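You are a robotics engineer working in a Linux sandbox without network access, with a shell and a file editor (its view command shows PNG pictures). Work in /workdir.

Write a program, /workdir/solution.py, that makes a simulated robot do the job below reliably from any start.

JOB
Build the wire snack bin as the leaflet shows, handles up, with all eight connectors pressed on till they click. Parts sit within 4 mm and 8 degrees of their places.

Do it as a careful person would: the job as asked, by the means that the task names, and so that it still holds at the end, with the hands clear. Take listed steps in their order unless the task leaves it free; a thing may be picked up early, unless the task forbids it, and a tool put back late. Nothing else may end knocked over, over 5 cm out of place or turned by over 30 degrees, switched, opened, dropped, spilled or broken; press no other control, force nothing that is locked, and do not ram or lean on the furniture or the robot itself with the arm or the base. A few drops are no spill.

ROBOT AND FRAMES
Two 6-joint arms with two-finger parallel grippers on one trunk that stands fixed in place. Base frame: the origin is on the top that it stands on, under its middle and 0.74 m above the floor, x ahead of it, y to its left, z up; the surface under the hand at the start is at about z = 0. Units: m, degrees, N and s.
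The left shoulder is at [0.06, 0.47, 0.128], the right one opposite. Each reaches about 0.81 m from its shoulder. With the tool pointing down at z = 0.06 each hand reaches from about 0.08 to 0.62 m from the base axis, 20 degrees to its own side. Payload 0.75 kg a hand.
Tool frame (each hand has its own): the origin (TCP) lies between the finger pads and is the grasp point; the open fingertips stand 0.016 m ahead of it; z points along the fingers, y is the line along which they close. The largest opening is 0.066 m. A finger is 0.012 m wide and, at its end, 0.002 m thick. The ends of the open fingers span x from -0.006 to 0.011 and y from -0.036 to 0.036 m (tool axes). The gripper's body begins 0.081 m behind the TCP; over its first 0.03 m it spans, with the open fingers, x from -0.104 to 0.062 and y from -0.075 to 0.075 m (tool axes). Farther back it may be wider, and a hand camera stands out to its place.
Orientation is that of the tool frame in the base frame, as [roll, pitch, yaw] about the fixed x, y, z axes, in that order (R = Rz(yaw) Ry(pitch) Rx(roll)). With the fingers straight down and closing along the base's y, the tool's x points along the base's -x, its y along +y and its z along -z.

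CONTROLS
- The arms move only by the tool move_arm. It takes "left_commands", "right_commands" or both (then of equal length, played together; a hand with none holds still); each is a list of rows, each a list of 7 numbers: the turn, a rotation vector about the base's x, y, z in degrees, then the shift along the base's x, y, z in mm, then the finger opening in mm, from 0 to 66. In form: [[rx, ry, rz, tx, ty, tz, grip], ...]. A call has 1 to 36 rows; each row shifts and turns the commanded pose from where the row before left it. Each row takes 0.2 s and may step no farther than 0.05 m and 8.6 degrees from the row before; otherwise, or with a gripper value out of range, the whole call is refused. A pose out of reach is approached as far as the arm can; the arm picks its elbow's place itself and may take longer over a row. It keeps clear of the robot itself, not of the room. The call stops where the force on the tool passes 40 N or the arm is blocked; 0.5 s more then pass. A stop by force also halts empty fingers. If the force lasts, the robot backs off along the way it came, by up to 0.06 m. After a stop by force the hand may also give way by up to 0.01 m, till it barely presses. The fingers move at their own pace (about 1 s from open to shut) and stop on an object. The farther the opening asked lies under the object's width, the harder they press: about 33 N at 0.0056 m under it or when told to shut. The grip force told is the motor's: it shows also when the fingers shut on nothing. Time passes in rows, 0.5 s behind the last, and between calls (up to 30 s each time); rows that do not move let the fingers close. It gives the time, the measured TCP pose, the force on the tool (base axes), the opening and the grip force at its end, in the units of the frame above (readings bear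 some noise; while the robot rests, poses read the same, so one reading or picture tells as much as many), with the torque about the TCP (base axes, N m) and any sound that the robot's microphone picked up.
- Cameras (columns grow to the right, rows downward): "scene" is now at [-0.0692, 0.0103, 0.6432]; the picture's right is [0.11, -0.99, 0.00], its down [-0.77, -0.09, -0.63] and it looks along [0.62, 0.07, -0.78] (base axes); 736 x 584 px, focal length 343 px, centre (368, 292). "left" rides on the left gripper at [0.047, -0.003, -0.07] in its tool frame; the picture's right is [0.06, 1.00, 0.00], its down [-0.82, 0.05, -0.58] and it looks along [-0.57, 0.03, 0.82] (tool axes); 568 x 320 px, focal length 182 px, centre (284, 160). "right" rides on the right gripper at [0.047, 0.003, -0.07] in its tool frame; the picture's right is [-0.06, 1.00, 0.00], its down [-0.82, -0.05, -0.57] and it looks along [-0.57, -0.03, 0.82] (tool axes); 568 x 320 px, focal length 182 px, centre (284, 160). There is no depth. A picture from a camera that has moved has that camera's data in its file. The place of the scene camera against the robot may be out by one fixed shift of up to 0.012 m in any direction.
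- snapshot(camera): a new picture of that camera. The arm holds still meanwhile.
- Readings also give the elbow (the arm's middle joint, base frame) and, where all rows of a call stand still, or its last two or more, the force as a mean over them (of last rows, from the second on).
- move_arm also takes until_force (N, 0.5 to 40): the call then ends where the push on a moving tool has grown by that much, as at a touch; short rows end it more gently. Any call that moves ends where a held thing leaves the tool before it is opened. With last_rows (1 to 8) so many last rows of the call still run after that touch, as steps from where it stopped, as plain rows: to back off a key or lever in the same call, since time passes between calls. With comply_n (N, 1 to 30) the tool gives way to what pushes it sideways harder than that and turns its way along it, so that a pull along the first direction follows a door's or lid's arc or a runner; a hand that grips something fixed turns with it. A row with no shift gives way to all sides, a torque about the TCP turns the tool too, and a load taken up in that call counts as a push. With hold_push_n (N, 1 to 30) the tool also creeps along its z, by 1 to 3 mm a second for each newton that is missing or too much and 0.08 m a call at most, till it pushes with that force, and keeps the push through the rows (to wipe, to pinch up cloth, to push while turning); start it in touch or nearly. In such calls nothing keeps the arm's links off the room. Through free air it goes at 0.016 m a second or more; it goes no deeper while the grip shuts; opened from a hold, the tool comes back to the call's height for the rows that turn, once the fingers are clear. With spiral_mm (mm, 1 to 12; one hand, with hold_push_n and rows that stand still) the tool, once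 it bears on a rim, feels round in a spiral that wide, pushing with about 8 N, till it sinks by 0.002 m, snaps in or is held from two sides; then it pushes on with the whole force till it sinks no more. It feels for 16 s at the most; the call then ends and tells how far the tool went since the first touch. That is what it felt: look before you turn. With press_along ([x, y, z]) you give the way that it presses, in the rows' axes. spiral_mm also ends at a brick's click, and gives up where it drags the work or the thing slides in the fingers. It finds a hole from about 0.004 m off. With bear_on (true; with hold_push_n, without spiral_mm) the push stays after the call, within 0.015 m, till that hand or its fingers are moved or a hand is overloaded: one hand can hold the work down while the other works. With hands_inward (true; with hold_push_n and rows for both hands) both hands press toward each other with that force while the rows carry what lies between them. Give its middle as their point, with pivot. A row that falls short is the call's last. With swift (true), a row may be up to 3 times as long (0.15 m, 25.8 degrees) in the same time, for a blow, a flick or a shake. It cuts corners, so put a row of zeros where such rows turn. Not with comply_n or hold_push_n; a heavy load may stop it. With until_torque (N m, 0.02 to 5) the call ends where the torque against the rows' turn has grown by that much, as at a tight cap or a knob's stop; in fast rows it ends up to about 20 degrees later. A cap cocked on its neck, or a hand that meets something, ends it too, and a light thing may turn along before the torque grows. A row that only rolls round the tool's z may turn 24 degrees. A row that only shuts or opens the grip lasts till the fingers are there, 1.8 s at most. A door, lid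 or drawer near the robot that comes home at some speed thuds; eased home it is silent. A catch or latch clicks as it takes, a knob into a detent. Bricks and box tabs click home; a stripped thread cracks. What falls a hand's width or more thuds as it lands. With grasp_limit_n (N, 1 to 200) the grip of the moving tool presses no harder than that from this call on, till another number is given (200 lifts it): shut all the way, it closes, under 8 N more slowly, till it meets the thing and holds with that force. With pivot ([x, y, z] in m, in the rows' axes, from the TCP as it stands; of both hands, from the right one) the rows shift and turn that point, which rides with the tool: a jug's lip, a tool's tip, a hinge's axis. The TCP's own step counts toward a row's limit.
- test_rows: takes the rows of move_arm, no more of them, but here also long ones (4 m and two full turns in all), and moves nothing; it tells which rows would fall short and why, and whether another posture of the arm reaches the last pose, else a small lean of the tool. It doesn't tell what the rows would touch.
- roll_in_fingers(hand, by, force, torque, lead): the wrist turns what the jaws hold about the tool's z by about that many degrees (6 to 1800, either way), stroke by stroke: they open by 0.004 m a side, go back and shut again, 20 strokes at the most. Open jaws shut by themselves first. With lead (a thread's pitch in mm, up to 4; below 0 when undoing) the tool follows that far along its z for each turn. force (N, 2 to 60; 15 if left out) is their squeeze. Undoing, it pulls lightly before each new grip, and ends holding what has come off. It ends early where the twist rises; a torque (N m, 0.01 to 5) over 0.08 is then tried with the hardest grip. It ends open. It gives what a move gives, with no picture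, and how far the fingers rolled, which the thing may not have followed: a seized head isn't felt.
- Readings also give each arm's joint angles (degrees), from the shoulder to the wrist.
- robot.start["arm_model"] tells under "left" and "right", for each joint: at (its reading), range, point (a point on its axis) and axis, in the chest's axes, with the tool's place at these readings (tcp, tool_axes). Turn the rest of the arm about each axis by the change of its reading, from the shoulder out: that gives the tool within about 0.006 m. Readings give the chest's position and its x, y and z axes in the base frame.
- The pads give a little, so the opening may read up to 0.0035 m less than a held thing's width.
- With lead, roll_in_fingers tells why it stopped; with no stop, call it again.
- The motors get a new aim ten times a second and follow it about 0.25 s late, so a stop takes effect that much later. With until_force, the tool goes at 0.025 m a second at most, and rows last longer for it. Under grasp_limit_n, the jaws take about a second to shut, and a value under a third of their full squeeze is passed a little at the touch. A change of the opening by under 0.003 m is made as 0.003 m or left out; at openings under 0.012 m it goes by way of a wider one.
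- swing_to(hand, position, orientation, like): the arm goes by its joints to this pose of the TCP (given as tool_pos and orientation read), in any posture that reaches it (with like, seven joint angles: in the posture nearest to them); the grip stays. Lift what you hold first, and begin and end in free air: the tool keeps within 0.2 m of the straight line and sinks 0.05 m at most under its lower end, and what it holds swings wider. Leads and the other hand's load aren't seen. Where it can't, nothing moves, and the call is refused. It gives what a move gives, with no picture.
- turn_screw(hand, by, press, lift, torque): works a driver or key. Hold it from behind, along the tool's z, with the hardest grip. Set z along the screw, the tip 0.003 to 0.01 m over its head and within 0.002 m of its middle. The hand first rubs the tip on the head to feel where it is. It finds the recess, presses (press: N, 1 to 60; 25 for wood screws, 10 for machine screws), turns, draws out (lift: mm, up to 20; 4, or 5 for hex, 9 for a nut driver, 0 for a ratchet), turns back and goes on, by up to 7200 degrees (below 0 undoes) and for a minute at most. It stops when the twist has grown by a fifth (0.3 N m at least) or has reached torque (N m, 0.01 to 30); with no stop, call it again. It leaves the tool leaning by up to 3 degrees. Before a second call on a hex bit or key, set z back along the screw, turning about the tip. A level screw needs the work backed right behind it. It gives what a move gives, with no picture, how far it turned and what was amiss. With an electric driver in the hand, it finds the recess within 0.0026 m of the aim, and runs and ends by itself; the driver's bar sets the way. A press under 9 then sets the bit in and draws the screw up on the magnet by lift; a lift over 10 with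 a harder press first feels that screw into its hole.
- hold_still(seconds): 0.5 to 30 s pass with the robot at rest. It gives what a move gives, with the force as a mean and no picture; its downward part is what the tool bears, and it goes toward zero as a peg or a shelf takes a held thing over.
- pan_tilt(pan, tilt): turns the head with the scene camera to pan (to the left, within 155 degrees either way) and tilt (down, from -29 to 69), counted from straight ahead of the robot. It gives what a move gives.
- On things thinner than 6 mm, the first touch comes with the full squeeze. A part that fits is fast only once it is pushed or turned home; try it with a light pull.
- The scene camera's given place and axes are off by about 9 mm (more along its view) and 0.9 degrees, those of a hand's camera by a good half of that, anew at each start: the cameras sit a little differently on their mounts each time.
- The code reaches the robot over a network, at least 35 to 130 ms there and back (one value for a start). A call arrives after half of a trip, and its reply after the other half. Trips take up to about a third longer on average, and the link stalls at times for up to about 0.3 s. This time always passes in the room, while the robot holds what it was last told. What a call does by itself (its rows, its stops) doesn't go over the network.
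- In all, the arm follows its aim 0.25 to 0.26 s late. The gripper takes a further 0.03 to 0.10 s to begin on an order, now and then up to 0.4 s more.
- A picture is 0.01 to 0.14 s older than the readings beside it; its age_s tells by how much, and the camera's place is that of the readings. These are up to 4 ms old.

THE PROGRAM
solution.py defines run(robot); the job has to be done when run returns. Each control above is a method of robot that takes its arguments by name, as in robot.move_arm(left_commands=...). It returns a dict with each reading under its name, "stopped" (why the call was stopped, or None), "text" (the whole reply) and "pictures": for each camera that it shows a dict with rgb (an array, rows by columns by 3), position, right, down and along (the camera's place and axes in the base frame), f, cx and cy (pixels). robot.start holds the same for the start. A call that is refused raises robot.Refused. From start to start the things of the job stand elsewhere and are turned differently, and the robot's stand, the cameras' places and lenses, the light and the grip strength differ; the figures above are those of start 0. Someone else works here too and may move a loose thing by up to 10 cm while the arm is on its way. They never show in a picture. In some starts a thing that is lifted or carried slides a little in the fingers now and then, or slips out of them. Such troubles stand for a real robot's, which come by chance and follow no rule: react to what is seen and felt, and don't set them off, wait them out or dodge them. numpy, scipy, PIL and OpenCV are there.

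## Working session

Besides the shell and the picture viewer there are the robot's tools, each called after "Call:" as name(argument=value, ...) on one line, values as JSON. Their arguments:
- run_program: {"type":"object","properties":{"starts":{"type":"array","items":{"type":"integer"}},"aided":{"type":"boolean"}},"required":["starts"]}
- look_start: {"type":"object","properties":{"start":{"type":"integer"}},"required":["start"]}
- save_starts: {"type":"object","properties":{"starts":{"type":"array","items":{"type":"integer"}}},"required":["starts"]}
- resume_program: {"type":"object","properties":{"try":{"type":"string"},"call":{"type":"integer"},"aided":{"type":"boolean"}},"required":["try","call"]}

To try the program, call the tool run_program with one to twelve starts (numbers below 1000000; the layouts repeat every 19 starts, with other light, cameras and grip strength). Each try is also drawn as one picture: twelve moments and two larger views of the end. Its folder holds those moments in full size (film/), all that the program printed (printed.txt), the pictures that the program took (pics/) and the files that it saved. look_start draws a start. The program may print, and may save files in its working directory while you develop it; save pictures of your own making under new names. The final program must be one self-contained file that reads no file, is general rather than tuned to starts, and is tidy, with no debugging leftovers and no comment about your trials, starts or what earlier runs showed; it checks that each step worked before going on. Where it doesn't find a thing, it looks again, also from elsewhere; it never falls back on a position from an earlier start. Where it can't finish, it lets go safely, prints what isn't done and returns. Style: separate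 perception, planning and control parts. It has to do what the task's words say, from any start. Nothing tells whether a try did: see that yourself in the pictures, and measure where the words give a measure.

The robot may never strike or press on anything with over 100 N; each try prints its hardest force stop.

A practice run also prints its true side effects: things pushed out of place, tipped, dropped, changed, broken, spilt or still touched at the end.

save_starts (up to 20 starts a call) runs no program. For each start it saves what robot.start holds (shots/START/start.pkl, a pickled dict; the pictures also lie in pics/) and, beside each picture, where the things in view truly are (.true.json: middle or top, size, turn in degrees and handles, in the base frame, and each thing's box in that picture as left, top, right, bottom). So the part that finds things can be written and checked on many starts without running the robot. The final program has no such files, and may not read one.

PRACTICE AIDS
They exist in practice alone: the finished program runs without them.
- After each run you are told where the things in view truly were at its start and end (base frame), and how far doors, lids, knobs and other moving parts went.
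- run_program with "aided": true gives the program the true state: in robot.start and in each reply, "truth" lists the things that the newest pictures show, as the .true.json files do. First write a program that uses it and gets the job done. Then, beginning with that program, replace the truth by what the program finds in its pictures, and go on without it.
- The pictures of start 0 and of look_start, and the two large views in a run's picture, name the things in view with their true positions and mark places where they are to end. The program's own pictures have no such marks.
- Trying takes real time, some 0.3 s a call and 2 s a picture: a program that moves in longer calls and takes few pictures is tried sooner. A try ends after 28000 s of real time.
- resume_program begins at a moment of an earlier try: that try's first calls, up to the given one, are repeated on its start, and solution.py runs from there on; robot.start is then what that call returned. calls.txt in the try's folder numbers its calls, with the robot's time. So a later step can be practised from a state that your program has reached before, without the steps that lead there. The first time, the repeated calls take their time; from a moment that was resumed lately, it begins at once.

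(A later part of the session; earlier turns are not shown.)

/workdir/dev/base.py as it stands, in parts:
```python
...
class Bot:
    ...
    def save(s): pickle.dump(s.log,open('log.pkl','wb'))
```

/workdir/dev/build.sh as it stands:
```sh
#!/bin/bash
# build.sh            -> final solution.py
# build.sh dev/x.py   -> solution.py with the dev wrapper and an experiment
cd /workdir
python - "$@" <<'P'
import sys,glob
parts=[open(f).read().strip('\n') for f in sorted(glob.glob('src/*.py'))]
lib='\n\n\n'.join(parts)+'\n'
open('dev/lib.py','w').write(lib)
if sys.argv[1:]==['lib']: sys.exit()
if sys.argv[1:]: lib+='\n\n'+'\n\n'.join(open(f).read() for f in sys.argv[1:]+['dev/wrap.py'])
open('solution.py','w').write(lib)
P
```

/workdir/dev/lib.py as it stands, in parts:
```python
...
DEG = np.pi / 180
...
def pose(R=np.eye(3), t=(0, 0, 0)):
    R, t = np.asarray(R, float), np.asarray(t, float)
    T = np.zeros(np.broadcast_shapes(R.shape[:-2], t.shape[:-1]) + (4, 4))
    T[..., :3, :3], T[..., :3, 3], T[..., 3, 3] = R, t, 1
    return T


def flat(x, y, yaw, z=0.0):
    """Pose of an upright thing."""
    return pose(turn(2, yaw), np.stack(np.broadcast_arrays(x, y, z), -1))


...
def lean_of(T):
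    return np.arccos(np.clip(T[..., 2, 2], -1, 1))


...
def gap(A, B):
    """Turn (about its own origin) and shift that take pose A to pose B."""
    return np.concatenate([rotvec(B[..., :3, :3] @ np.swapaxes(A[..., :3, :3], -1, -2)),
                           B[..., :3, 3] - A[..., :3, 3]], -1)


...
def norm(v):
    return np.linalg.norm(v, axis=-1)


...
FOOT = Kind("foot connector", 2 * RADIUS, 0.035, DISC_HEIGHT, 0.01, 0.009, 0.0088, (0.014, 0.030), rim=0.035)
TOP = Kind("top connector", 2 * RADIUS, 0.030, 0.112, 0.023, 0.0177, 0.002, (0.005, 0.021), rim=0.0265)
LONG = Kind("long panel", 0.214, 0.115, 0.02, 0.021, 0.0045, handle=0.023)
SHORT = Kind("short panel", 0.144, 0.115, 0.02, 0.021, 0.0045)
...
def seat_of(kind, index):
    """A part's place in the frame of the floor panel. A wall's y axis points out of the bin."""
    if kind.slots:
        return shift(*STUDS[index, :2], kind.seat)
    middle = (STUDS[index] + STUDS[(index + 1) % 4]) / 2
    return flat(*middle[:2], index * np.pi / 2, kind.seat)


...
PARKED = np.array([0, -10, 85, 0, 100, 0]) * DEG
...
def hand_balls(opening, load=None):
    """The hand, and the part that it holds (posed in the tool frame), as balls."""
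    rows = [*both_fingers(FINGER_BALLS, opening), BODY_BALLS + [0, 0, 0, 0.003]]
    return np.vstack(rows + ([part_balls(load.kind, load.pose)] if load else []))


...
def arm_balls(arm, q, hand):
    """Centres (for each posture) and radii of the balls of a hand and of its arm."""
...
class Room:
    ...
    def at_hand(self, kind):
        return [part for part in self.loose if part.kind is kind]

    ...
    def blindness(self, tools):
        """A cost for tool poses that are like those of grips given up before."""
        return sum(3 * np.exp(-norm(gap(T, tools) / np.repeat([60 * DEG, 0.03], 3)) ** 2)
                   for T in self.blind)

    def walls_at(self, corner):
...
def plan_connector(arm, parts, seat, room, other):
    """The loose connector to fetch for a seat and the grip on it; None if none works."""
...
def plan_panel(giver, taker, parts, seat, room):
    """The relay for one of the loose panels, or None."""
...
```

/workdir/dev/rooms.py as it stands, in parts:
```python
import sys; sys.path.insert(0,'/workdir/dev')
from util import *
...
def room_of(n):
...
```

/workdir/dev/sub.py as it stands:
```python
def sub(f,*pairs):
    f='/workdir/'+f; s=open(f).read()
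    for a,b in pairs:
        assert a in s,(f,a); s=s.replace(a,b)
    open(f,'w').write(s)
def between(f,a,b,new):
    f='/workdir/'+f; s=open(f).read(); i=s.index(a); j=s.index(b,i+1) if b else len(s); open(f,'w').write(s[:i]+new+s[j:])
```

```bash
cd /workdir; cat > /tmp/e2.py <<'E'
from sub import *
sub('src/50_planning.py',
("""        return sum(3 * np.exp(-norm(gap(T, tools) / np.repeat([60 * DEG, 0.03], 3)) ** 2)
                   for T in self.blind)
""","""        unlike = (norm(gap(T, tools.reshape(-1, 4, 4)) / np.repeat([60 * DEG, 0.03], 3)) for T in self.blind)
        return sum(3 * np.exp(-far ** 2).reshape(tools.shape[:-2]) for far in unlike)
"""))
E
dev/py /tmp/e2.py; bash dev/build.sh lib; cat > /tmp/t3.py <<'E'
import sys; sys.path.insert(0,'/workdir/dev')
from rooms import *
tl=lambda T:round(180-lean_of(T)/DEG)
for n in 10,3,7:
    R,A,B=room_of(n); R.rack_known=True; other=arm_balls(B,PARKED,hand_balls(.066))
    R.floor=flat(.45,.12,0)
    for kind in FOOT,TOP:
        R.blind=[]; o=[]
        parts=R.at_hand(kind)
        for k in range(5):
            p=plan_connector(A,parts,R.floor@seat_of(kind,1),R,other)
            T=p[0].pose@p[1]; o.append('#%d h%d t%d'%([q is p[0] for q in parts].index(True),np.arctan2(T[1,2],T[0,2])/DEG,tl(T))); R.blind.append(T)
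        print(n,kind.name,o)
    for kind in LONG,SHORT:
        R.blind=[]; o=[]; parts=R.at_hand(kind)
        for k in range(4):
            p=plan_panel(B,A,parts,R.floor@seat_of(kind,int(kind is SHORT)),R)
            if not p: o.append(None); break
            T=p.part.pose@p.grips['right']; o.append('#%d h%d t%d'%([q is p.part for q in parts].index(True),np.arctan2(T[1,2],T[0,2])/DEG,tl(T))); R.blind.append(T)
        print(n,kind.name,o)
E
dev/py /tmp/t3.py; awk 'length>110' dev/lib.py | wc -l; awk '{ if (length>m) m=length } END {print m}' dev/lib.py sol_022.py
```

```text
10 foot connector ['#3 h103 t20', '#0 h-71 t20', '#0 h109 t20', '#3 h-76 t20', '#1 h-4 t20']
10 top connector ['#2 h-17 t20', '#3 h-137 t20', '#0 h60 t20', '#0 h-119 t20', '#3 h42 t20']
10 long panel ['#1 h-24 t57', '#0 h-24 t50', '#1 h-24 t35', '#0 h-24 t35']
10 short panel ['#1 h-24 t35', '#0 h-24 t35', '#1 h-24 t28', '#0 h-24 t28']
3 foot connector ['#2 h-86 t12', '#2 h93 t12', '#0 h59 t12', '#3 h37 t12', '#3 h-142 t12']
3 top connector ['#1 h-52 t20', '#1 h128 t20', '#1 h37 t20', '#1 h-134 t20', '#0 h44 t20']
3 long panel ['#1 h-15 t35', '#0 h-15 t35', '#1 h-15 t42', '#0 h-15 t42']
3 short panel ['#1 h-15 t42', '#0 h-15 t42', '#1 h-15 t28', '#0 h-15 t28']
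7 foot connector ['#2 h90 t20', '#1 h-21 t20', '#3 h106 t20', '#3 h-74 t20', '#0 h-15 t20']
7 top connector ['#3 h117 t20', '#3 h-77 t20', '#1 h-27 t20', '#1 h145 t12', '#3 h28 t20']
7 long panel ['#0 h4 t57', '#0 h4 t35', '#1 h4 t42', '#1 h4 t28']
7 short panel ['#1 h4 t35', '#0 h4 t35', '#0 h4 t28', '#1 h4 t28']
0
110
```

```bash
cd /workdir; bash dev/build.sh; cp solution.py sol_023.py; cp -r src src_bak_023; diff sol_022.py solution.py; python -c "import ast;ast.parse(open('solution.py').read())"
```

```text
1329a1330
>         self.blind = []  # tool poses of grips that were given up, as the part was not made out
1349a1351,1355
>     def blindness(self, tools):
>         """A cost for tool poses that are like those of grips given up before."""
>         unlike = (norm(gap(T, tools.reshape(-1, 4, 4)) / np.repeat([60 * DEG, 0.03], 3)) for T in self.blind)
>         return sum(3 * np.exp(-far ** 2).reshape(tools.shape[:-2]) for far in unlike)
> 
1503,1504c1509,1511
<         total = cost[usable] + sum(share * strain(arm, T, hand, obstacles)[1] for share, T in (
<             (1.0, held), (0.3, held @ kind.backed), (0.3, shift(z=0.05) @ held)))
---
>         total = cost[usable] + room.blindness(held) + sum(
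>             share * strain(arm, T, hand, obstacles)[1]
>             for share, T in ((1.0, held), (0.3, held @ kind.backed), (0.3, shift(z=0.05) @ held)))
1598,1599c1605,1606
<     picking = np.vstack([panel_strain(giver, part.pose @ kind.turns, gives,
<                                       Obstacles(room.blocks([part]))) for part in parts])
---
>     picking = np.vstack([panel_strain(giver, part.pose @ kind.turns, gives, Obstacles(room.blocks([part])))
>                          + room.blindness((part.pose @ kind.turns)[:, None] @ gives) for part in parts])
2213a2221
>                 room.blind.append(planned @ grip)
2233a2242
>             room.blind.append(part.pose @ grip)
```

Call:
run_program(starts=[212,213,214,215,216,217,218,219,220,221,222,223])

```text
start 212: the program ran to its end; ended at 818 s after 530 calls; force stops 0; side effects: none; picture: runs/023_start212/film.png
truly, at the start (base frame, m): wire floor panel middle [0.534, 0.12, 0.008], turned -8.0 degrees; long wire panel middle [0.522, -0.232, 0.073], turned 165.0 degrees; short wire panel middle [0.534, -0.187, 0.062], turned 165.0 degrees; long wire panel middle [0.547, -0.14, 0.073], turned 165.0 degrees; short wire panel middle [0.559, -0.094, 0.062], turned 165.0 degrees; foot connector middle [0.596, 0.393, 0.022], turned -113.0 degrees; top connector middle [0.526, 0.395, 0.019], turned 90.0 degrees; foot connector middle [0.655, 0.495, 0.022], turned 125.0 degrees; top connector middle [0.377, 0.487, 0.015], turned 83.0 degrees; foot connector middle [0.392, 0.403, 0.018], turned -79.0 degrees; top connector middle [0.459, 0.395, 0.019], turned 90.0 degrees; foot connector middle [0.474, 0.486, 0.022], turned -135.0 degrees; top connector middle [0.535, 0.446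, 0.019], turned -3.0 degrees; connector tray middle [0.56, 0.435, 0.006], turned 90.0 degrees; panel tray middle [0.54, -0.166, 0.011], turned 75.0 degrees
truly, at the end (base frame, m): wire floor panel middle [0.467, 0.165, 0.008], turned 79.0 degrees; long wire panel middle [0.394, 0.179, 0.089], turned -101.0 degrees; short wire panel middle [0.488, 0.273, 0.078], turned -11.0 degrees; long wire panel middle [0.54, 0.151, 0.089], turned -101.0 degrees; short wire panel middle [0.445, 0.057, 0.078], turned -11.0 degrees; foot connector middle [0.52, 0.043, 0.024], turned -102.0 degrees; top connector middle [0.561, 0.259, 0.127], turned -99.0 degrees; foot connector middle [0.415, 0.287, 0.024], turned -11.0 degrees; top connector middle [0.415, 0.287, 0.127], turned -101.0 degrees; foot connector middle [0.372, 0.072, 0.024], turned 80.0 degrees; top connector middle [0.372, 0.071, 0.127], turned -10.0 degrees; foot connector middle [0.562, 0.259, 0.024], turned 169.0 degrees; top connector middle [0.519, 0.043, 0.127], turned -99.0 degrees; connector tray middle [0.56, 0.435, 0.006], turned 90.0 degrees
The bin is built.

start 213: the program ran to its end; ended at 996 s after 669 calls; force stops 0; side effects: none; picture: runs/023_start213/film.png
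truly, at the start (base frame, m): wire floor panel middle [0.55, 0.001, 0.008], turned -106.0 degrees; long wire panel middle [0.561, -0.368, 0.073], turned -173.0 degrees; short wire panel middle [0.555, -0.321, 0.062], turned -173.0 degrees; long wire panel middle [0.55, -0.273, 0.073], turned -173.0 degrees; short wire panel middle [0.544, -0.226, 0.062], turned -173.0 degrees; foot connector middle [0.597, 0.302, 0.022], turned -99.0 degrees; top connector middle [0.377, 0.344, 0.015], turned 92.0 degrees; foot connector middle [0.672, 0.363, 0.022], turned 38.0 degrees; top connector middle [0.528, 0.368, 0.019], turned 76.0 degrees; foot connector middle [0.531, 0.268, 0.022], turned -178.0 degrees; top connector middle [0.471, 0.251, 0.019], turned 90.0 degrees; foot connector middle [0.616, 0.368, 0.022], turned -179.0 degrees; top connector middle [0.46, 0.359, 0.019], turned 81.0 degrees; connector tray middle [0.572, 0.292, 0.006], turned 90.0 degrees; wire bin leaflet middle [0.258, -0.069, 0.133], turned 92.0 degrees; panel tray middle [0.553, -0.3, 0.011], turned 97.0 degrees
truly, at the end (base frame, m): wire floor panel middle [0.461, 0.042, 0.008], turned 96.0 degrees; long wire panel middle [0.387, 0.034, 0.089], turned 96.0 degrees; short wire panel middle [0.474, -0.067, 0.078], turned -174.0 degrees; long wire panel middle [0.536, 0.05, 0.089], turned 96.0 degrees; short wire panel middle [0.45, 0.151, 0.078], turned -174.0 degrees; foot connector middle [0.399, -0.075, 0.024], turned -174.0 degrees; top connector middle [0.524, 0.16, 0.127], turned -85.0 degrees; foot connector middle [0.375, 0.143, 0.024], turned -175.0 degrees; top connector middle [0.399, -0.075, 0.127], turned 4.0 degrees; foot connector middle [0.548, -0.059, 0.024], turned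 7.0 degrees; top connector middle [0.375, 0.144, 0.127], turned -174.0 degrees; foot connector middle [0.524, 0.16, 0.024], turned -84.0 degrees; top connector middle [0.548, -0.059, 0.127], turned 96.0 degrees; panel tray middle [0.553, -0.3, 0.011], turned 97.0 degrees; connector tray middle [0.572, 0.292, 0.006], turned 90.0 degrees
The bin is built.

start 214: the program ran to its end; ended at 823 s after 556 calls; force stops 0; side effects: none; picture: runs/023_start214/film.png
truly, at the start (base frame, m): wire floor panel middle [0.497, 0.131, 0.008], turned 19.0 degrees; long wire panel middle [0.527, -0.263, 0.073], turned 176.0 degrees; short wire panel middle [0.531, -0.215, 0.062], turned 176.0 degrees; long wire panel middle [0.535, -0.167, 0.073], turned 176.0 degrees; short wire panel middle [0.538, -0.12, 0.062], turned 176.0 degrees; foot connector middle [0.618, 0.347, 0.022], turned 91.0 degrees; top connector middle [0.484, 0.346, 0.019], turned 91.0 degrees; foot connector middle [0.561, 0.455, 0.022], turned -30.0 degrees; top connector middle [0.409, 0.415, 0.019], turned 180.0 degrees; foot connector middle [0.551, 0.347, 0.022], turned 91.0 degrees; top connector middle [0.414, 0.468, 0.019], turned -48.0 degrees; foot connector middle [0.502, 0.446, 0.022], turned -80.0 degrees; top connector middle [0.346, 0.382, 0.015], turned 31.0 degrees; wire bin leaflet middle [0.175, 0.115, 0.133], turned 90.0 degrees; panel tray middle [0.533, -0.194, 0.011], turned 86.0 degrees; connector tray middle [0.517, 0.386, 0.006], turned 91.0 degrees
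truly, at the end (base frame, m): wire floor panel middle [0.417, 0.171, 0.008], turned -2.0 degrees; long wire panel middle [0.414, 0.097, 0.089], turned -2.0 degrees; short wire panel middle [0.527, 0.168, 0.078], turned -92.0 degrees; long wire panel middle [0.42, 0.246, 0.089], turned -2.0 degrees; short wire panel middle [0.307, 0.176, 0.078], turned -92.0 degrees; foot connector middle [0.525, 0.092, 0.024], turned 88.0 degrees; top connector middle [0.304, 0.102, 0.127], turned -2.0 degrees; foot connector middle [0.31, 0.25, 0.024], turned 88.0 degrees; top connector middle [0.524, 0.093, 0.127], turned -91.0 degrees; foot connector middle [0.305, 0.1, 0.024], turned 88.0 degrees; top connector middle [0.31, 0.25, 0.127], turned -2.0 degrees; foot connector middle [0.53, 0.242, 0.024], turned 176.0 degrees; top connector middle [0.53, 0.242, 0.127], turned 176.0 degrees; connector tray middle [0.517, 0.386, 0.006], turned 91.0 degrees; panel tray middle [0.533, -0.194, 0.011], turned 86.0 degrees
The bin is built.

start 215: the program ran to its end; ended at 794 s after 488 calls; force stops 0; side effects: none; picture: runs/023_start215/film.png
truly, at the start (base frame, m): wire floor panel middle [0.518, 0.072, 0.008], turned 98.0 degrees; long wire panel middle [0.464, -0.288, 0.073], turned 176.0 degrees; short wire panel middle [0.467, -0.241, 0.062], turned 176.0 degrees; long wire panel middle [0.471, -0.192, 0.073], turned 176.0 degrees; short wire panel middle [0.474, -0.145, 0.062], turned 176.0 degrees; foot connector middle [0.621, 0.342, 0.022], turned 86.0 degrees; top connector middle [0.487, 0.393, 0.019], turned 142.0 degrees; foot connector middle [0.549, 0.347, 0.022], turned -159.0 degrees; top connector middle [0.502, 0.469,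 0.019], turned 60.0 degrees; foot connector middle [0.339, 0.459, 0.018], turned 155.0 degrees; top connector middle [0.631, 0.44, 0.019], turned 130.0 degrees; foot connector middle [0.324, 0.374, 0.018], turned -177.0 degrees; top connector middle [0.426, 0.435, 0.019], turned 86.0 degrees; wire bin leaflet middle [0.173, 0.019, 0.133], turned 95.0 degrees; panel tray middle [0.469, -0.219, 0.011], turned 86.0 degrees; connector tray middle [0.524, 0.388, 0.006], turned 86.0 degrees
truly, at the end (base frame, m): wire floor panel middle [0.386, 0.136, 0.008], turned 92.0 degrees; long wire panel middle [0.46, 0.139, 0.089], turned -88.0 degrees; short wire panel middle [0.389, 0.027, 0.078], turned 2.0 degrees; long wire panel middle [0.31, 0.134, 0.089], turned -88.0 degrees; short wire panel middle [0.381, 0.247, 0.078], turned 2.0 degrees; foot connector middle [0.315, 0.024, 0.024], turned 2.0 degrees; top connector middle [0.456, 0.249, 0.127], turned -179.0 degrees; foot connector middle [0.465, 0.029, 0.024], turned -178.0 degrees; top connector middle [0.306, 0.244, 0.127], turned 93.0 degrees; foot connector middle [0.457, 0.249, 0.024], turned -90.0 degrees; top connector middle [0.314, 0.024, 0.127], turned -179.0 degrees; foot connector middle [0.307, 0.243, 0.024], turned -179.0 degrees; top connector middle [0.464, 0.03, 0.127], turned 2.0 degrees; connector tray middle [0.524, 0.388, 0.006], turned 86.0 degrees; panel tray middle [0.469, -0.219, 0.011], turned 86.0 degrees
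The bin is built.

start 216: the program ran to its end; ended at 885 s after 517 calls; force stops 0; side effects: none; picture: runs/023_start216/film.png
truly, at the start (base frame, m): wire floor panel middle [0.51, 0.154, 0.008], turned -34.0 degrees; long wire panel middle [0.519, -0.2, 0.073], turned -175.0 degrees; short wire panel middle [0.515, -0.153, 0.062], turned -175.0 degrees; long wire panel middle [0.511, -0.104, 0.073], turned -175.0 degrees; short wire panel middle [0.507, -0.057, 0.062], turned -175.0 degrees; foot connector middle [0.606, 0.431, 0.022], turned -16.0 degrees; top connector middle [0.469, 0.419, 0.019], turned 4.0 degrees; foot connector middle [0.609, 0.518, 0.022], turned 159.0 degrees; top connector middle [0.348, 0.492, 0.015], turned 18.0 degrees; foot connector middle [0.543, 0.395, 0.022], turned 90.0 degrees; top connector middle [0.417, 0.519, 0.019], turned -45.0 degrees; foot connector middle [0.514, 0.503, 0.022], turned 106.0 degrees; top connector middle [0.324, 0.431, 0.015], turned 163.0 degrees; connector tray middle [0.51, 0.435, 0.006], turned 90.0 degrees; wire bin leaflet middle [0.2, 0.099, 0.133], turned 100.0 degrees; panel tray middle [0.513, -0.131, 0.011], turned 95.0 degrees
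truly, at the end (base frame, m): wire floor panel middle [0.436, 0.203, 0.008], turned 1.0 degrees; long wire panel middle [0.433, 0.278, 0.089], turned 1.0 degrees; short wire panel middle [0.326, 0.201, 0.078], turned 91.0 degrees; long wire panel middle [0.437, 0.129, 0.089], turned 1.0 degrees; short wire panel middle [0.545, 0.206, 0.078], turned -89.0 degrees; foot connector middle [0.544, 0.281, 0.024], turned -89.0 degrees; top connector middle [0.547, 0.132, 0.127], turned 2.0 degrees; foot connector middle [0.547, 0.131, 0.024], turned 91.0 degrees; top connector middle [0.324, 0.276, 0.127], turned 0.0 degrees; foot connector middle [0.327, 0.125, 0.024], turned -89.0 degrees; top connector middle [0.327, 0.126, 0.127], turned 0.0 degrees; foot connector middle [0.324, 0.275, 0.024], turned 93.0 degrees; top connector middle [0.543, 0.281, 0.127], turned -87.0 degrees; connector tray middle [0.51, 0.435, 0.006], turned 90.0 degrees
Setback: no long panel is to be seen
The bin is built.

start 217: the program ran to its end; ended at 863 s after 532 calls; force stops 0; side effects: none; picture: runs/023_start217/film.png
truly, at the start (base frame, m): wire floor panel middle [0.493, 0.085, 0.008], turned 148.0 degrees; long wire panel middle [0.516, -0.286, 0.073], turned 178.0 degrees; short wire panel middle [0.518, -0.238, 0.062], turned 178.0 degrees; long wire panel middle [0.519, -0.19, 0.073], turned 178.0 degrees; short wire panel middle [0.521, -0.142, 0.062], turned 178.0 degrees; foot connector middle [0.33, 0.479, 0.018], turned 123.0 degrees; top connector middle [0.475, 0.341, 0.019], turned 90.0 degrees; foot connector middle [0.599, 0.399, 0.022], turned -52.0 degrees; top connector middle [0.417, 0.345, 0.019], turned 132.0 degrees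; foot connector middle [0.542, 0.342, 0.022], turned 90.0 degrees; top connector middle [0.408, 0.425, 0.019], turned -170.0 degrees; foot connector middle [0.542, 0.422, 0.022], turned 90.0 degrees; top connector middle [0.332, 0.385, 0.015], turned -162.0 degrees; wire bin leaflet middle [0.207, 0.124, 0.133], turned 88.0 degrees; panel tray middle [0.518, -0.216, 0.011], turned 88.0 degrees; connector tray middle [0.509, 0.381, 0.006], turned 90.0 degrees
truly, at the end (base frame, m): wire floor panel middle [0.445, 0.162, 0.008], turned 176.0 degrees; long wire panel middle [0.449, 0.237, 0.089], turned -4.0 degrees; short wire panel middle [0.336, 0.169, 0.078], turned 86.0 degrees; long wire panel middle [0.44, 0.088, 0.089], turned -4.0 degrees; short wire panel middle [0.555, 0.156, 0.078], turned -94.0 degrees; foot connector middle [0.34, 0.244, 0.024], turned -2.0 degrees; top connector middle [0.34, 0.244, 0.127], turned 178.0 degrees; foot connector middle [0.56, 0.23, 0.024], turned -4.0 degrees; top connector middle [0.331, 0.095, 0.127], turned -95.0 degrees; foot connector middle [0.331, 0.094, 0.024], turned 86.0 degrees; top connector middle [0.55, 0.081, 0.127], turned 89.0 degrees; foot connector middle [0.55, 0.08, 0.024], turned -94.0 degrees; top connector middle [0.559, 0.23, 0.127], turned -5.0 degrees; connector tray middle [0.509, 0.381, 0.006], turned 90.0 degrees; panel tray middle [0.518, -0.216, 0.011], turned 88.0 degrees; wire bin leaflet middle [0.207, 0.124, 0.133], turned 88.0 degrees
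Setback: the long panel slipped out
The bin is built.

start 218: the program ran to its end; ended at 798 s after 513 calls; force stops 0; side effects: none; picture: runs/023_start218/film.png
truly, at the start (base frame, m): wire floor panel middle [0.482, 0.136, 0.008], turned -27.0 degrees; long wire panel middle [0.528, -0.282, 0.073], turned -179.0 degrees; short wire panel middle [0.527, -0.234, 0.062], turned -179.0 degrees; long wire panel middle [0.526, -0.186, 0.073], turned -179.0 degrees; short wire panel middle [0.525, -0.138, 0.062], turned -179.0 degrees; foot connector middle [0.625, 0.403, 0.022], turned 98.0 degrees; top connector middle [0.492, 0.384, 0.019], turned 98.0 degrees; foot connector middle [0.613, 0.483, 0.022], turned 98.0 degrees; top connector middle [0.416, 0.463, 0.019], turned -94.0 degrees; foot connector middle [0.43, 0.405, 0.022], turned 63.0 degrees; top connector middle [0.327, 0.443, 0.015], turned 93.0 degrees; foot connector middle [0.56, 0.477, 0.022], turned 89.0 degrees; top connector middle [0.325, 0.354, 0.015], turned -86.0 degrees; wire bin leaflet middle [0.2, 0.0, 0.133], turned 93.0 degrees; panel tray middle [0.527, -0.212, 0.011], turned 91.0 degrees; connector tray middle [0.52, 0.428, 0.006], turned 98.0 degrees
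truly, at the end (base frame, m): wire floor panel middle [0.41, 0.15, 0.008], turned -83.0 degrees; long wire panel middle [0.484, 0.16, 0.089], turned -83.0 degrees; short wire panel middle [0.396, 0.259, 0.078], turned 7.0 degrees; long wire panel middle [0.336, 0.14, 0.089], turned -83.0 degrees; short wire panel middle [0.424, 0.041, 0.078], turned 8.0 degrees; foot connector middle [0.35, 0.032, 0.024], turned 7.0 degrees; top connector middle [0.498, 0.051, 0.127], turned -173.0 degrees; foot connector middle [0.471, 0.269, 0.024], turned -85.0 degrees; top connector middle [0.35, 0.031, 0.127], turned -173.0 degrees; foot connector middle [0.322, 0.25, 0.024], turned 8.0 degrees; top connector middle [0.47, 0.269, 0.127], turned 8.0 degrees; foot connector middle [0.498, 0.051, 0.024], turned 97.0 degrees; top connector middle [0.323, 0.249, 0.127], turned 8.0 degrees; connector tray middle [0.52, 0.428, 0.006], turned 98.0 degrees; panel tray middle [0.527, -0.212, 0.011], turned 91.0 degrees
The bin is built.

start 219: the program ran to its end; ended at 851 s after 558 calls; force stops 0; side effects: none; picture: runs/023_start219/film.png
truly, at the start (base frame, m): wire floor panel middle [0.608, -0.029, 0.008], turned 96.0 degrees; long wire panel middle [0.515, -0.396, 0.073], turned 156.0 degrees; short wire panel middle [0.534, -0.352, 0.062], turned 156.0 degrees; long wire panel middle [0.553, -0.308, 0.073], turned 156.0 degrees; short wire panel middle [0.572, -0.264, 0.062], turned 156.0 degrees; foot connector middle [0.39, 0.287, 0.018], turned -71.0 degrees; top connector middle [0.527, 0.277, 0.019], turned -74.0 degrees; foot connector middle [0.656, 0.359, 0.022], turned -4.0 degrees; top connector middle [0.519, 0.372, 0.019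], turned 87.0 degrees; foot connector middle [0.633, 0.269, 0.022], turned 2.0 degrees; top connector middle [0.578, 0.369, 0.019], turned -153.0 degrees; foot connector middle [0.375, 0.388, 0.018], turned -166.0 degrees; top connector middle [0.468, 0.339, 0.019], turned 88.0 degrees; wire bin leaflet middle [0.213, -0.093, 0.133], turned 75.0 degrees; panel tray middle [0.543, -0.332, 0.011], turned 66.0 degrees
truly, at the end (base frame, m): wire floor panel middle [0.47, 0.037, 0.008], turned 80.0 degrees; long wire panel middle [0.543, 0.025, 0.089], turned -100.0 degrees; short wire panel middle [0.45, -0.071, 0.078], turned -10.0 degrees; long wire panel middle [0.396, 0.05, 0.089], turned -100.0 degrees; short wire panel middle [0.489, 0.146, 0.078], turned -10.0 degrees; foot connector middle [0.563, 0.133, 0.024], turned -101.0 degrees; top connector middle [0.562, 0.133, 0.127], turned -100.0 degrees; foot connector middle [0.524, -0.084, 0.024], turned -100.0 degrees; top connector middle [0.415, 0.158, 0.127], turned 171.0 degrees; foot connector middle [0.377, -0.058, 0.024], turned -100.0 degrees; top connector middle [0.524, -0.083, 0.128], turned 168.0 degrees; foot connector middle [0.415, 0.159, 0.024], turned -101.0 degrees; top connector middle [0.377, -0.058, 0.127], turned -100.0 degrees; panel tray middle [0.543, -0.333, 0.011], turned 66.0 degrees; connector tray middle [0.567, 0.295, 0.006], turned 88.0 degrees
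The bin is built.

start 220: the program ran to its end; ended at 837 s after 509 calls; force stops 0; side effects: none; picture: runs/023_start220/film.png
truly, at the start (base frame, m): wire floor panel middle [0.483, 0.139, 0.008], turned 10.0 degrees; long wire panel middle [0.504, -0.268, 0.073], turned -167.0 degrees; short wire panel middle [0.493, -0.222, 0.062], turned -167.0 degrees; long wire panel middle [0.482, -0.174, 0.073], turned -167.0 degrees; short wire panel middle [0.471, -0.128, 0.062], turned -167.0 degrees; foot connector middle [0.563, 0.355, 0.022], turned 54.0 degrees; top connector middle [0.479, 0.353, 0.019], turned 90.0 degrees; foot connector middle [0.331, 0.343, 0.018], turned 129.0 degrees; top connector middle [0.326, 0.464, 0.015], turned -119.0 degrees; foot connector middle [0.626, 0.437, 0.022], turned -150.0 degrees; top connector middle [0.41, 0.403, 0.019], turned 171.0 degrees; foot connector middle [0.478, 0.405, 0.022], turned -173.0 degrees; top connector middle [0.416, 0.468, 0.019], turned 173.0 degrees; connector tray middle [0.513, 0.393, 0.006], turned 90.0 degrees; panel tray middle [0.488, -0.2, 0.011], turned 103.0 degrees; wire bin leaflet middle [0.187, 0.038, 0.133], turned 96.0 degrees
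truly, at the end (base frame, m): wire floor panel middle [0.423, 0.172, 0.008], turned 5.0 degrees; long wire panel middle [0.415, 0.247, 0.089], turned 5.0 degrees; short wire panel middle [0.313, 0.163, 0.078], turned -85.0 degrees; long wire panel middle [0.43, 0.098, 0.089], turned 5.0 degrees; short wire panel middle [0.532, 0.183, 0.078], turned -85.0 degrees; foot connector middle [0.307, 0.237, 0.024], turned 5.0 degrees; top connector middle [0.539, 0.108, 0.127], turned -173.0 degrees; foot connector middle [0.526, 0.257, 0.024], turned -86.0 degrees; top connector middle [0.525, 0.257, 0.127], turned 5.0 degrees; foot connector middle [0.32, 0.087, 0.024], turned -84.0 degrees; top connector middle [0.32, 0.087, 0.127], turned -84.0 degrees; foot connector middle [0.54, 0.108, 0.024], turned -86.0 degrees; top connector middle [0.306, 0.236, 0.127], turned -174.0 degrees; connector tray middle [0.513, 0.393, 0.006], turned 90.0 degrees; panel tray middle [0.488, -0.2, 0.011], turned 103.0 degrees
Setback: the long panel is no longer in its place
The bin is built.

start 221: the program ran to its end; ended at 813 s after 523 calls; force stops 0; side effects: none; picture: runs/023_start221/film.png
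truly, at the start (base frame, m): wire floor panel middle [0.531, 0.077, 0.008], turned -104.0 degrees; long wire panel middle [0.548, -0.297, 0.073], turned -179.0 degrees; short wire panel middle [0.547, -0.25, 0.062], turned -179.0 degrees; long wire panel middle [0.546, -0.201, 0.073], turned -179.0 degrees; short wire panel middle [0.545, -0.154, 0.062], turned -179.0 degrees; foot connector middle [0.611, 0.358, 0.022], turned 57.0 degrees; top connector middle [0.438, 0.355, 0.019], turned 28.0 degrees; foot connector middle [0.61, 0.425, 0.022], turned 90.0 degrees; top connector middle [0.54, 0.459, 0.019], turned 24.0 degrees; foot connector middle [0.54, 0.388, 0.022], turned -119.0 degrees; top connector middle [0.333, 0.427, 0.015], turned 100.0 degrees; foot connector middle [0.322, 0.359, 0.018], turned 130.0 degrees; top connector middle [0.448, 0.442, 0.019], turned -38.0 degrees; wire bin leaflet middle [0.203, 0.075, 0.133], turned 92.0 degrees; panel tray middle [0.546, -0.228, 0.011], turned 91.0 degrees; connector tray middle [0.51, 0.385, 0.006], turned 90.0 degrees
truly, at the end (base frame, m): wire floor panel middle [0.396, 0.146, 0.008], turned -88.0 degrees; long wire panel middle [0.47, 0.15, 0.089], turned -88.0 degrees; short wire panel middle [0.391, 0.256, 0.078], turned 2.0 degrees; long wire panel middle [0.321, 0.143, 0.089], turned -88.0 degrees; short wire panel middle [0.4, 0.036, 0.078], turned 2.0 degrees; foot connector middle [0.325, 0.033, 0.024], turned -88.0 degrees; top connector middle [0.466, 0.26, 0.127], turned 92.0 degrees; foot connector middle [0.467, 0.259, 0.024], turned 92.0 degrees; top connector middle [0.325, 0.033, 0.127], turned -88.0 degrees; foot connector middle [0.475, 0.039, 0.024], turned 93.0 degrees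; top connector middle [0.316, 0.253, 0.127], turned 1.0 degrees; foot connector middle [0.317, 0.253, 0.024], turned -89.0 degrees; top connector middle [0.475, 0.04, 0.127], turned 1.0 degrees; connector tray middle [0.51, 0.385, 0.006], turned 90.0 degrees; panel tray middle [0.546, -0.228, 0.011], turned 91.0 degrees
The bin is built.

start 222: the program ran to its end; ended at 796 s after 513 calls; force stops 0; side effects: none; picture: runs/023_start222/film.png
truly, at the start (base frame, m): wire floor panel middle [0.495, 0.082, 0.008], turned -153.0 degrees; long wire panel middle [0.519, -0.283, 0.073], turned -173.0 degrees; short wire panel middle [0.514, -0.236, 0.062], turned -173.0 degrees; long wire panel middle [0.508, -0.187, 0.073], turned -173.0 degrees; short wire panel middle [0.502, -0.14, 0.062], turned -173.0 degrees; foot connector middle [0.623, 0.412, 0.022], turned 64.0 degrees; top connector middle [0.335, 0.4, 0.015], turned -85.0 degrees; foot connector middle [0.502, 0.387, 0.022], turned 54.0 degrees; top connector middle [0.495, 0.458, 0.019], turned 94.0 degrees; foot connector middle [0.567, 0.383, 0.022], turned 94.0 degrees; top connector middle [0.42, 0.444, 0.019], turned -7.0 degrees; foot connector middle [0.32, 0.469, 0.018], turned 37.0 degrees; top connector middle [0.574, 0.487, 0.019], turned -144.0 degrees; connector tray middle [0.531, 0.421, 0.006], turned 94.0 degrees; panel tray middle [0.511, -0.214, 0.011], turned 97.0 degrees; wire bin leaflet middle [0.179, 0.004, 0.133], turned 95.0 degrees
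truly, at the end (base frame, m): wire floor panel middle [0.417, 0.183, 0.008], turned -174.0 degrees; long wire panel middle [0.408, 0.258, 0.089], turned 6.0 degrees; short wire panel middle [0.307, 0.172, 0.078], turned -84.0 degrees; long wire panel middle [0.424, 0.11, 0.089], turned 6.0 degrees; short wire panel middle [0.526, 0.196, 0.078], turned -84.0 degrees; foot connector middle [0.534, 0.121, 0.024], turned 95.0 degrees; top connector middle [0.517, 0.27, 0.127], turned -172.0 degrees; foot connector middle [0.315, 0.097, 0.024], turned -175.0 degrees; top connector middle [0.315, 0.098, 0.127], turned -174.0 degrees; foot connector middle [0.299, 0.246, 0.024], turned -86.0 degrees; top connector middle [0.533, 0.122, 0.127], turned 6.0 degrees; foot connector middle [0.518, 0.27, 0.024], turned -85.0 degrees; top connector middle [0.299, 0.246, 0.127], turned -84.0 degrees; connector tray middle [0.531, 0.421, 0.006], turned 94.0 degrees; panel tray middle [0.511, -0.214, 0.011], turned 97.0 degrees
The bin is built.

start 223: the program ran to its end; ended at 863 s after 532 calls; force stops 0; side effects: none; picture: runs/023_start223/film.png
truly, at the start (base frame, m): wire floor panel middle [0.48, 0.111, 0.008], turned 76.0 degrees; long wire panel middle [0.442, -0.294, 0.073], turned 158.0 degrees; short wire panel middle [0.46, -0.25, 0.062], turned 158.0 degrees; long wire panel middle [0.478, -0.205, 0.073], turned 158.0 degrees; short wire panel middle [0.496, -0.161, 0.062], turned 158.0 degrees; foot connector middle [0.61, 0.345, 0.022], turned 90.0 degrees; top connector middle [0.476, 0.345, 0.019], turned 90.0 degrees; foot connector middle [0.599, 0.414, 0.022], turned -148.0 degrees; top connector middle [0.451, 0.431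, 0.019], turned -27.0 degrees; foot connector middle [0.543, 0.345, 0.022], turned 90.0 degrees; top connector middle [0.409, 0.345, 0.019], turned 90.0 degrees; foot connector middle [0.534, 0.467, 0.022], turned 20.0 degrees; top connector middle [0.335, 0.405, 0.015], turned 18.0 degrees; wire bin leaflet middle [0.181, 0.075, 0.133], turned 92.0 degrees; connector tray middle [0.51, 0.385, 0.006], turned 90.0 degrees; panel tray middle [0.468, -0.23, 0.011], turned 68.0 degrees
truly, at the end (base frame, m): wire floor panel middle [0.42, 0.158, 0.008], turned 4.0 degrees; long wire panel middle [0.426, 0.084, 0.089], turned 4.0 degrees; short wire panel middle [0.53, 0.166, 0.078], turned -86.0 degrees; long wire panel middle [0.414, 0.233, 0.089], turned 4.0 degrees; short wire panel middle [0.311, 0.151, 0.078], turned -85.0 degrees; foot connector middle [0.316, 0.075, 0.024], turned 94.0 degrees; top connector middle [0.305, 0.225, 0.127], turned -175.0 degrees; foot connector middle [0.536, 0.092, 0.024], turned -176.0 degrees; top connector middle [0.317, 0.076, 0.127], turned 93.0 degrees; foot connector middle [0.305, 0.225, 0.024], turned 4.0 degrees; top connector middle [0.536, 0.092, 0.127], turned -174.0 degrees; foot connector middle [0.524, 0.241, 0.024], turned -88.0 degrees; top connector middle [0.524, 0.241, 0.127], turned -85.0 degrees; connector tray middle [0.51, 0.385, 0.006], turned 90.0 degrees; panel tray middle [0.468, -0.23, 0.011], turned 68.0 degrees
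The bin is built.
```

```bash
cd /workdir; cmp solution.py sol_023.py && echo same; cat > /tmp/m.py <<'E'
import numpy as np
# true end poses printed by run 023 (mm, degrees): floor, long x2, short x2, feet x4, tops x4
D={
212:[(467,165,8,79),(394,179,89,-101),(540,151,89,-101),(488,273,78,-11),(445,57,78,-11),(520,43,24,-102),(415,287,24,-11),(372,72,24,80),(562,259,24,169),(561,259,127,-99),(415,287,127,-101),(372,71,127,-10),(519,43,127,-99)],
213:[(461,42,8,96),(387,34,89,96),(536,50,89,96),(474,-67,78,-174),(450,151,78,-174),(399,-75,24,-174),(375,143,24,-175),(548,-59,24,7),(524,160,24,-84),(524,160,127,-85),(399,-75,127,4),(375,144,127,-174),(548,-59,127,96)],
214:[(417,171,8,-2),(414,97,89,-2),(420,246,89,-2),(527,168,78,-92),(307,176,78,-92),(525,92,24,88),(310,250,24,88),(305,100,24,88),(530,242,24,176),(304,102,127,-2),(524,93,127,-91),(310,250,127,-2),(530,242,127,176)],
215:[(386,136,8,92),(460,139,89,-88),(310,134,89,-88),(389,27,78,2),(381,247,78,2),(315,24,24,2),(465,29,24,-178),(457,249,24,-90),(307,243,24,-179),(456,249,127,-179),(306,244,127,93),(314,24,127,-179),(464,30,127,2)],
216:[(436,203,8,1),(433,278,89,1),(437,129,89,1),(326,201,78,91),(545,206,78,-89),(544,281,24,-89),(547,131,24,91),(327,125,24,-89),(324,275,24,93),(547,132,127,2),(324,276,127,0),(327,126,127,0),(543,281,127,-87)],
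217:[(445,162,8,176),(449,237,89,-4),(440,88,89,-4),(336,169,78,86),(555,156,78,-94),(340,244,24,-2),(560,230,24,-4),(331,94,24,86),(550,80,24,-94),(340,244,127,178),(331,95,127,-95),(550,81,127,89),(559,230,127,-5)],
218:[(410,150,8,-83),(484,160,89,-83),(336,140,89,-83),(396,259,78,7),(424,41,78,8),(350,32,24,7),(471,269,24,-85),(322,250,24,8),(498,51,24,97),(498,51,127,-173),(350,31,127,-173),(470,269,127,8),(323,249,127,8)],
219:[(470,37,8,80),(543,25,89,-100),(396,50,89,-100),(450,-71,78,-10),(489,146,78,-10),(563,133,24,-101),(524,-84,24,-100),(377,-58,24,-100),(415,159,24,-101),(562,133,127,-100),(415,158,127,171),(524,-83,128,168),(377,-58,127,-100)],
220:[(423,172,8,5),(415,247,89,5),(430,98,89,5),(313,163,78,-85),(532,183,78,-85),(307,237,24,5),(526,257,24,-86),(320,87,24,-84),(540,108,24,-86),(539,108,127,-173),(525,257,127,5),(320,87,127,-84),(306,236,127,-174)],
221:[(396,146,8,-88),(470,150,89,-88),(321,143,89,-88),(391,256,78,2),(400,36,78,2),(325,33,24,-88),(467,259,24,92),(475,39,24,93),(317,253,24,-89),(466,260,127,92),(325,33,127,-88),(316,253,127,1),(475,40,127,1)],
222:[(417,183,8,-174),(408,258,89,6),(424,110,89,6),(307,172,78,-84),(526,196,78,-84),(534,121,24,95),(315,97,24,-175),(299,246,24,-86),(518,270,24,-85),(517,270,127,-172),(315,98,127,-174),(533,122,127,6),(299,246,127,-84)],
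223:[(420,158,8,4),(426,84,89,4),(414,233,89,4),(530,166,78,-86),(311,151,78,-85),(316,75,24,94),(536,92,24,-176),(305,225,24,4),(524,241,24,-88),(305,225,127,-175),(317,76,127,93),(536,92,127,-174),(524,241,127,-85)]}
want=np.array([(0,75,89)]*2+[(110,0,77.5)]*2+[(110,75,23.5)]*4+[(110,75,127)]*4)
for n,P in D.items():
    P=np.array(P,float); f=P[0]; a=np.radians(f[3]); R=np.array([[np.cos(a),-np.sin(a)],[np.sin(a),np.cos(a)]])
    L=np.c_[abs((P[1:,:2]-f[:2])@R),P[1:,2]]
    print(n,'worst mm %.1f'%np.linalg.norm(L-want,axis=1).max(),'worst deg %.0f'%abs((P[1:,3]-f[3]+45)%90-45).max())
E
python /tmp/m.py; ls runs/023_start217/film; cat > /tmp/t4.py <<'E'
from PIL import Image, ImageDraw
import glob
im=Image.new("RGB",(4*440,3*360))
for k,n in enumerate(range(212,224)):
    f=sorted(glob.glob(f"/workdir/runs/023_start{n}/pics/*_scene.png"),key=lambda f:int(f.split('/')[-1].split('_')[0]))[-1]
    p=Image.open(f).convert("RGB").crop((220,180,484,396)).resize((440,360),Image.LANCZOS)
    ImageDraw.Draw(p).text((4,4),str(n),fill=(255,0,0)); im.paste(p,((k%4)*440,(k//4)*360))
im.save("/workdir/ends_023.png")
E
python /tmp/t4.py
```

```text
same
212 worst mm 1.1 worst deg 2
213 worst mm 1.6 worst deg 2
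214 worst mm 2.2 worst deg 2
215 worst mm 1.7 worst deg 2
216 worst mm 2.1 worst deg 2
217 worst mm 1.8 worst deg 3
218 worst mm 1.3 worst deg 2
219 worst mm 1.8 worst deg 2
220 worst mm 1.6 worst deg 2
221 worst mm 1.8 worst deg 1
222 worst mm 2.4 worst deg 2
223 worst mm 1.6 worst deg 2
00_0s.png
01_56s.png
02_110s.png
03_176s.png
04_263s.png
05_357s.png
06_442s.png
07_499s.png
08_565s.png
09_668s.png
10_768s.png
11_863s.png
```

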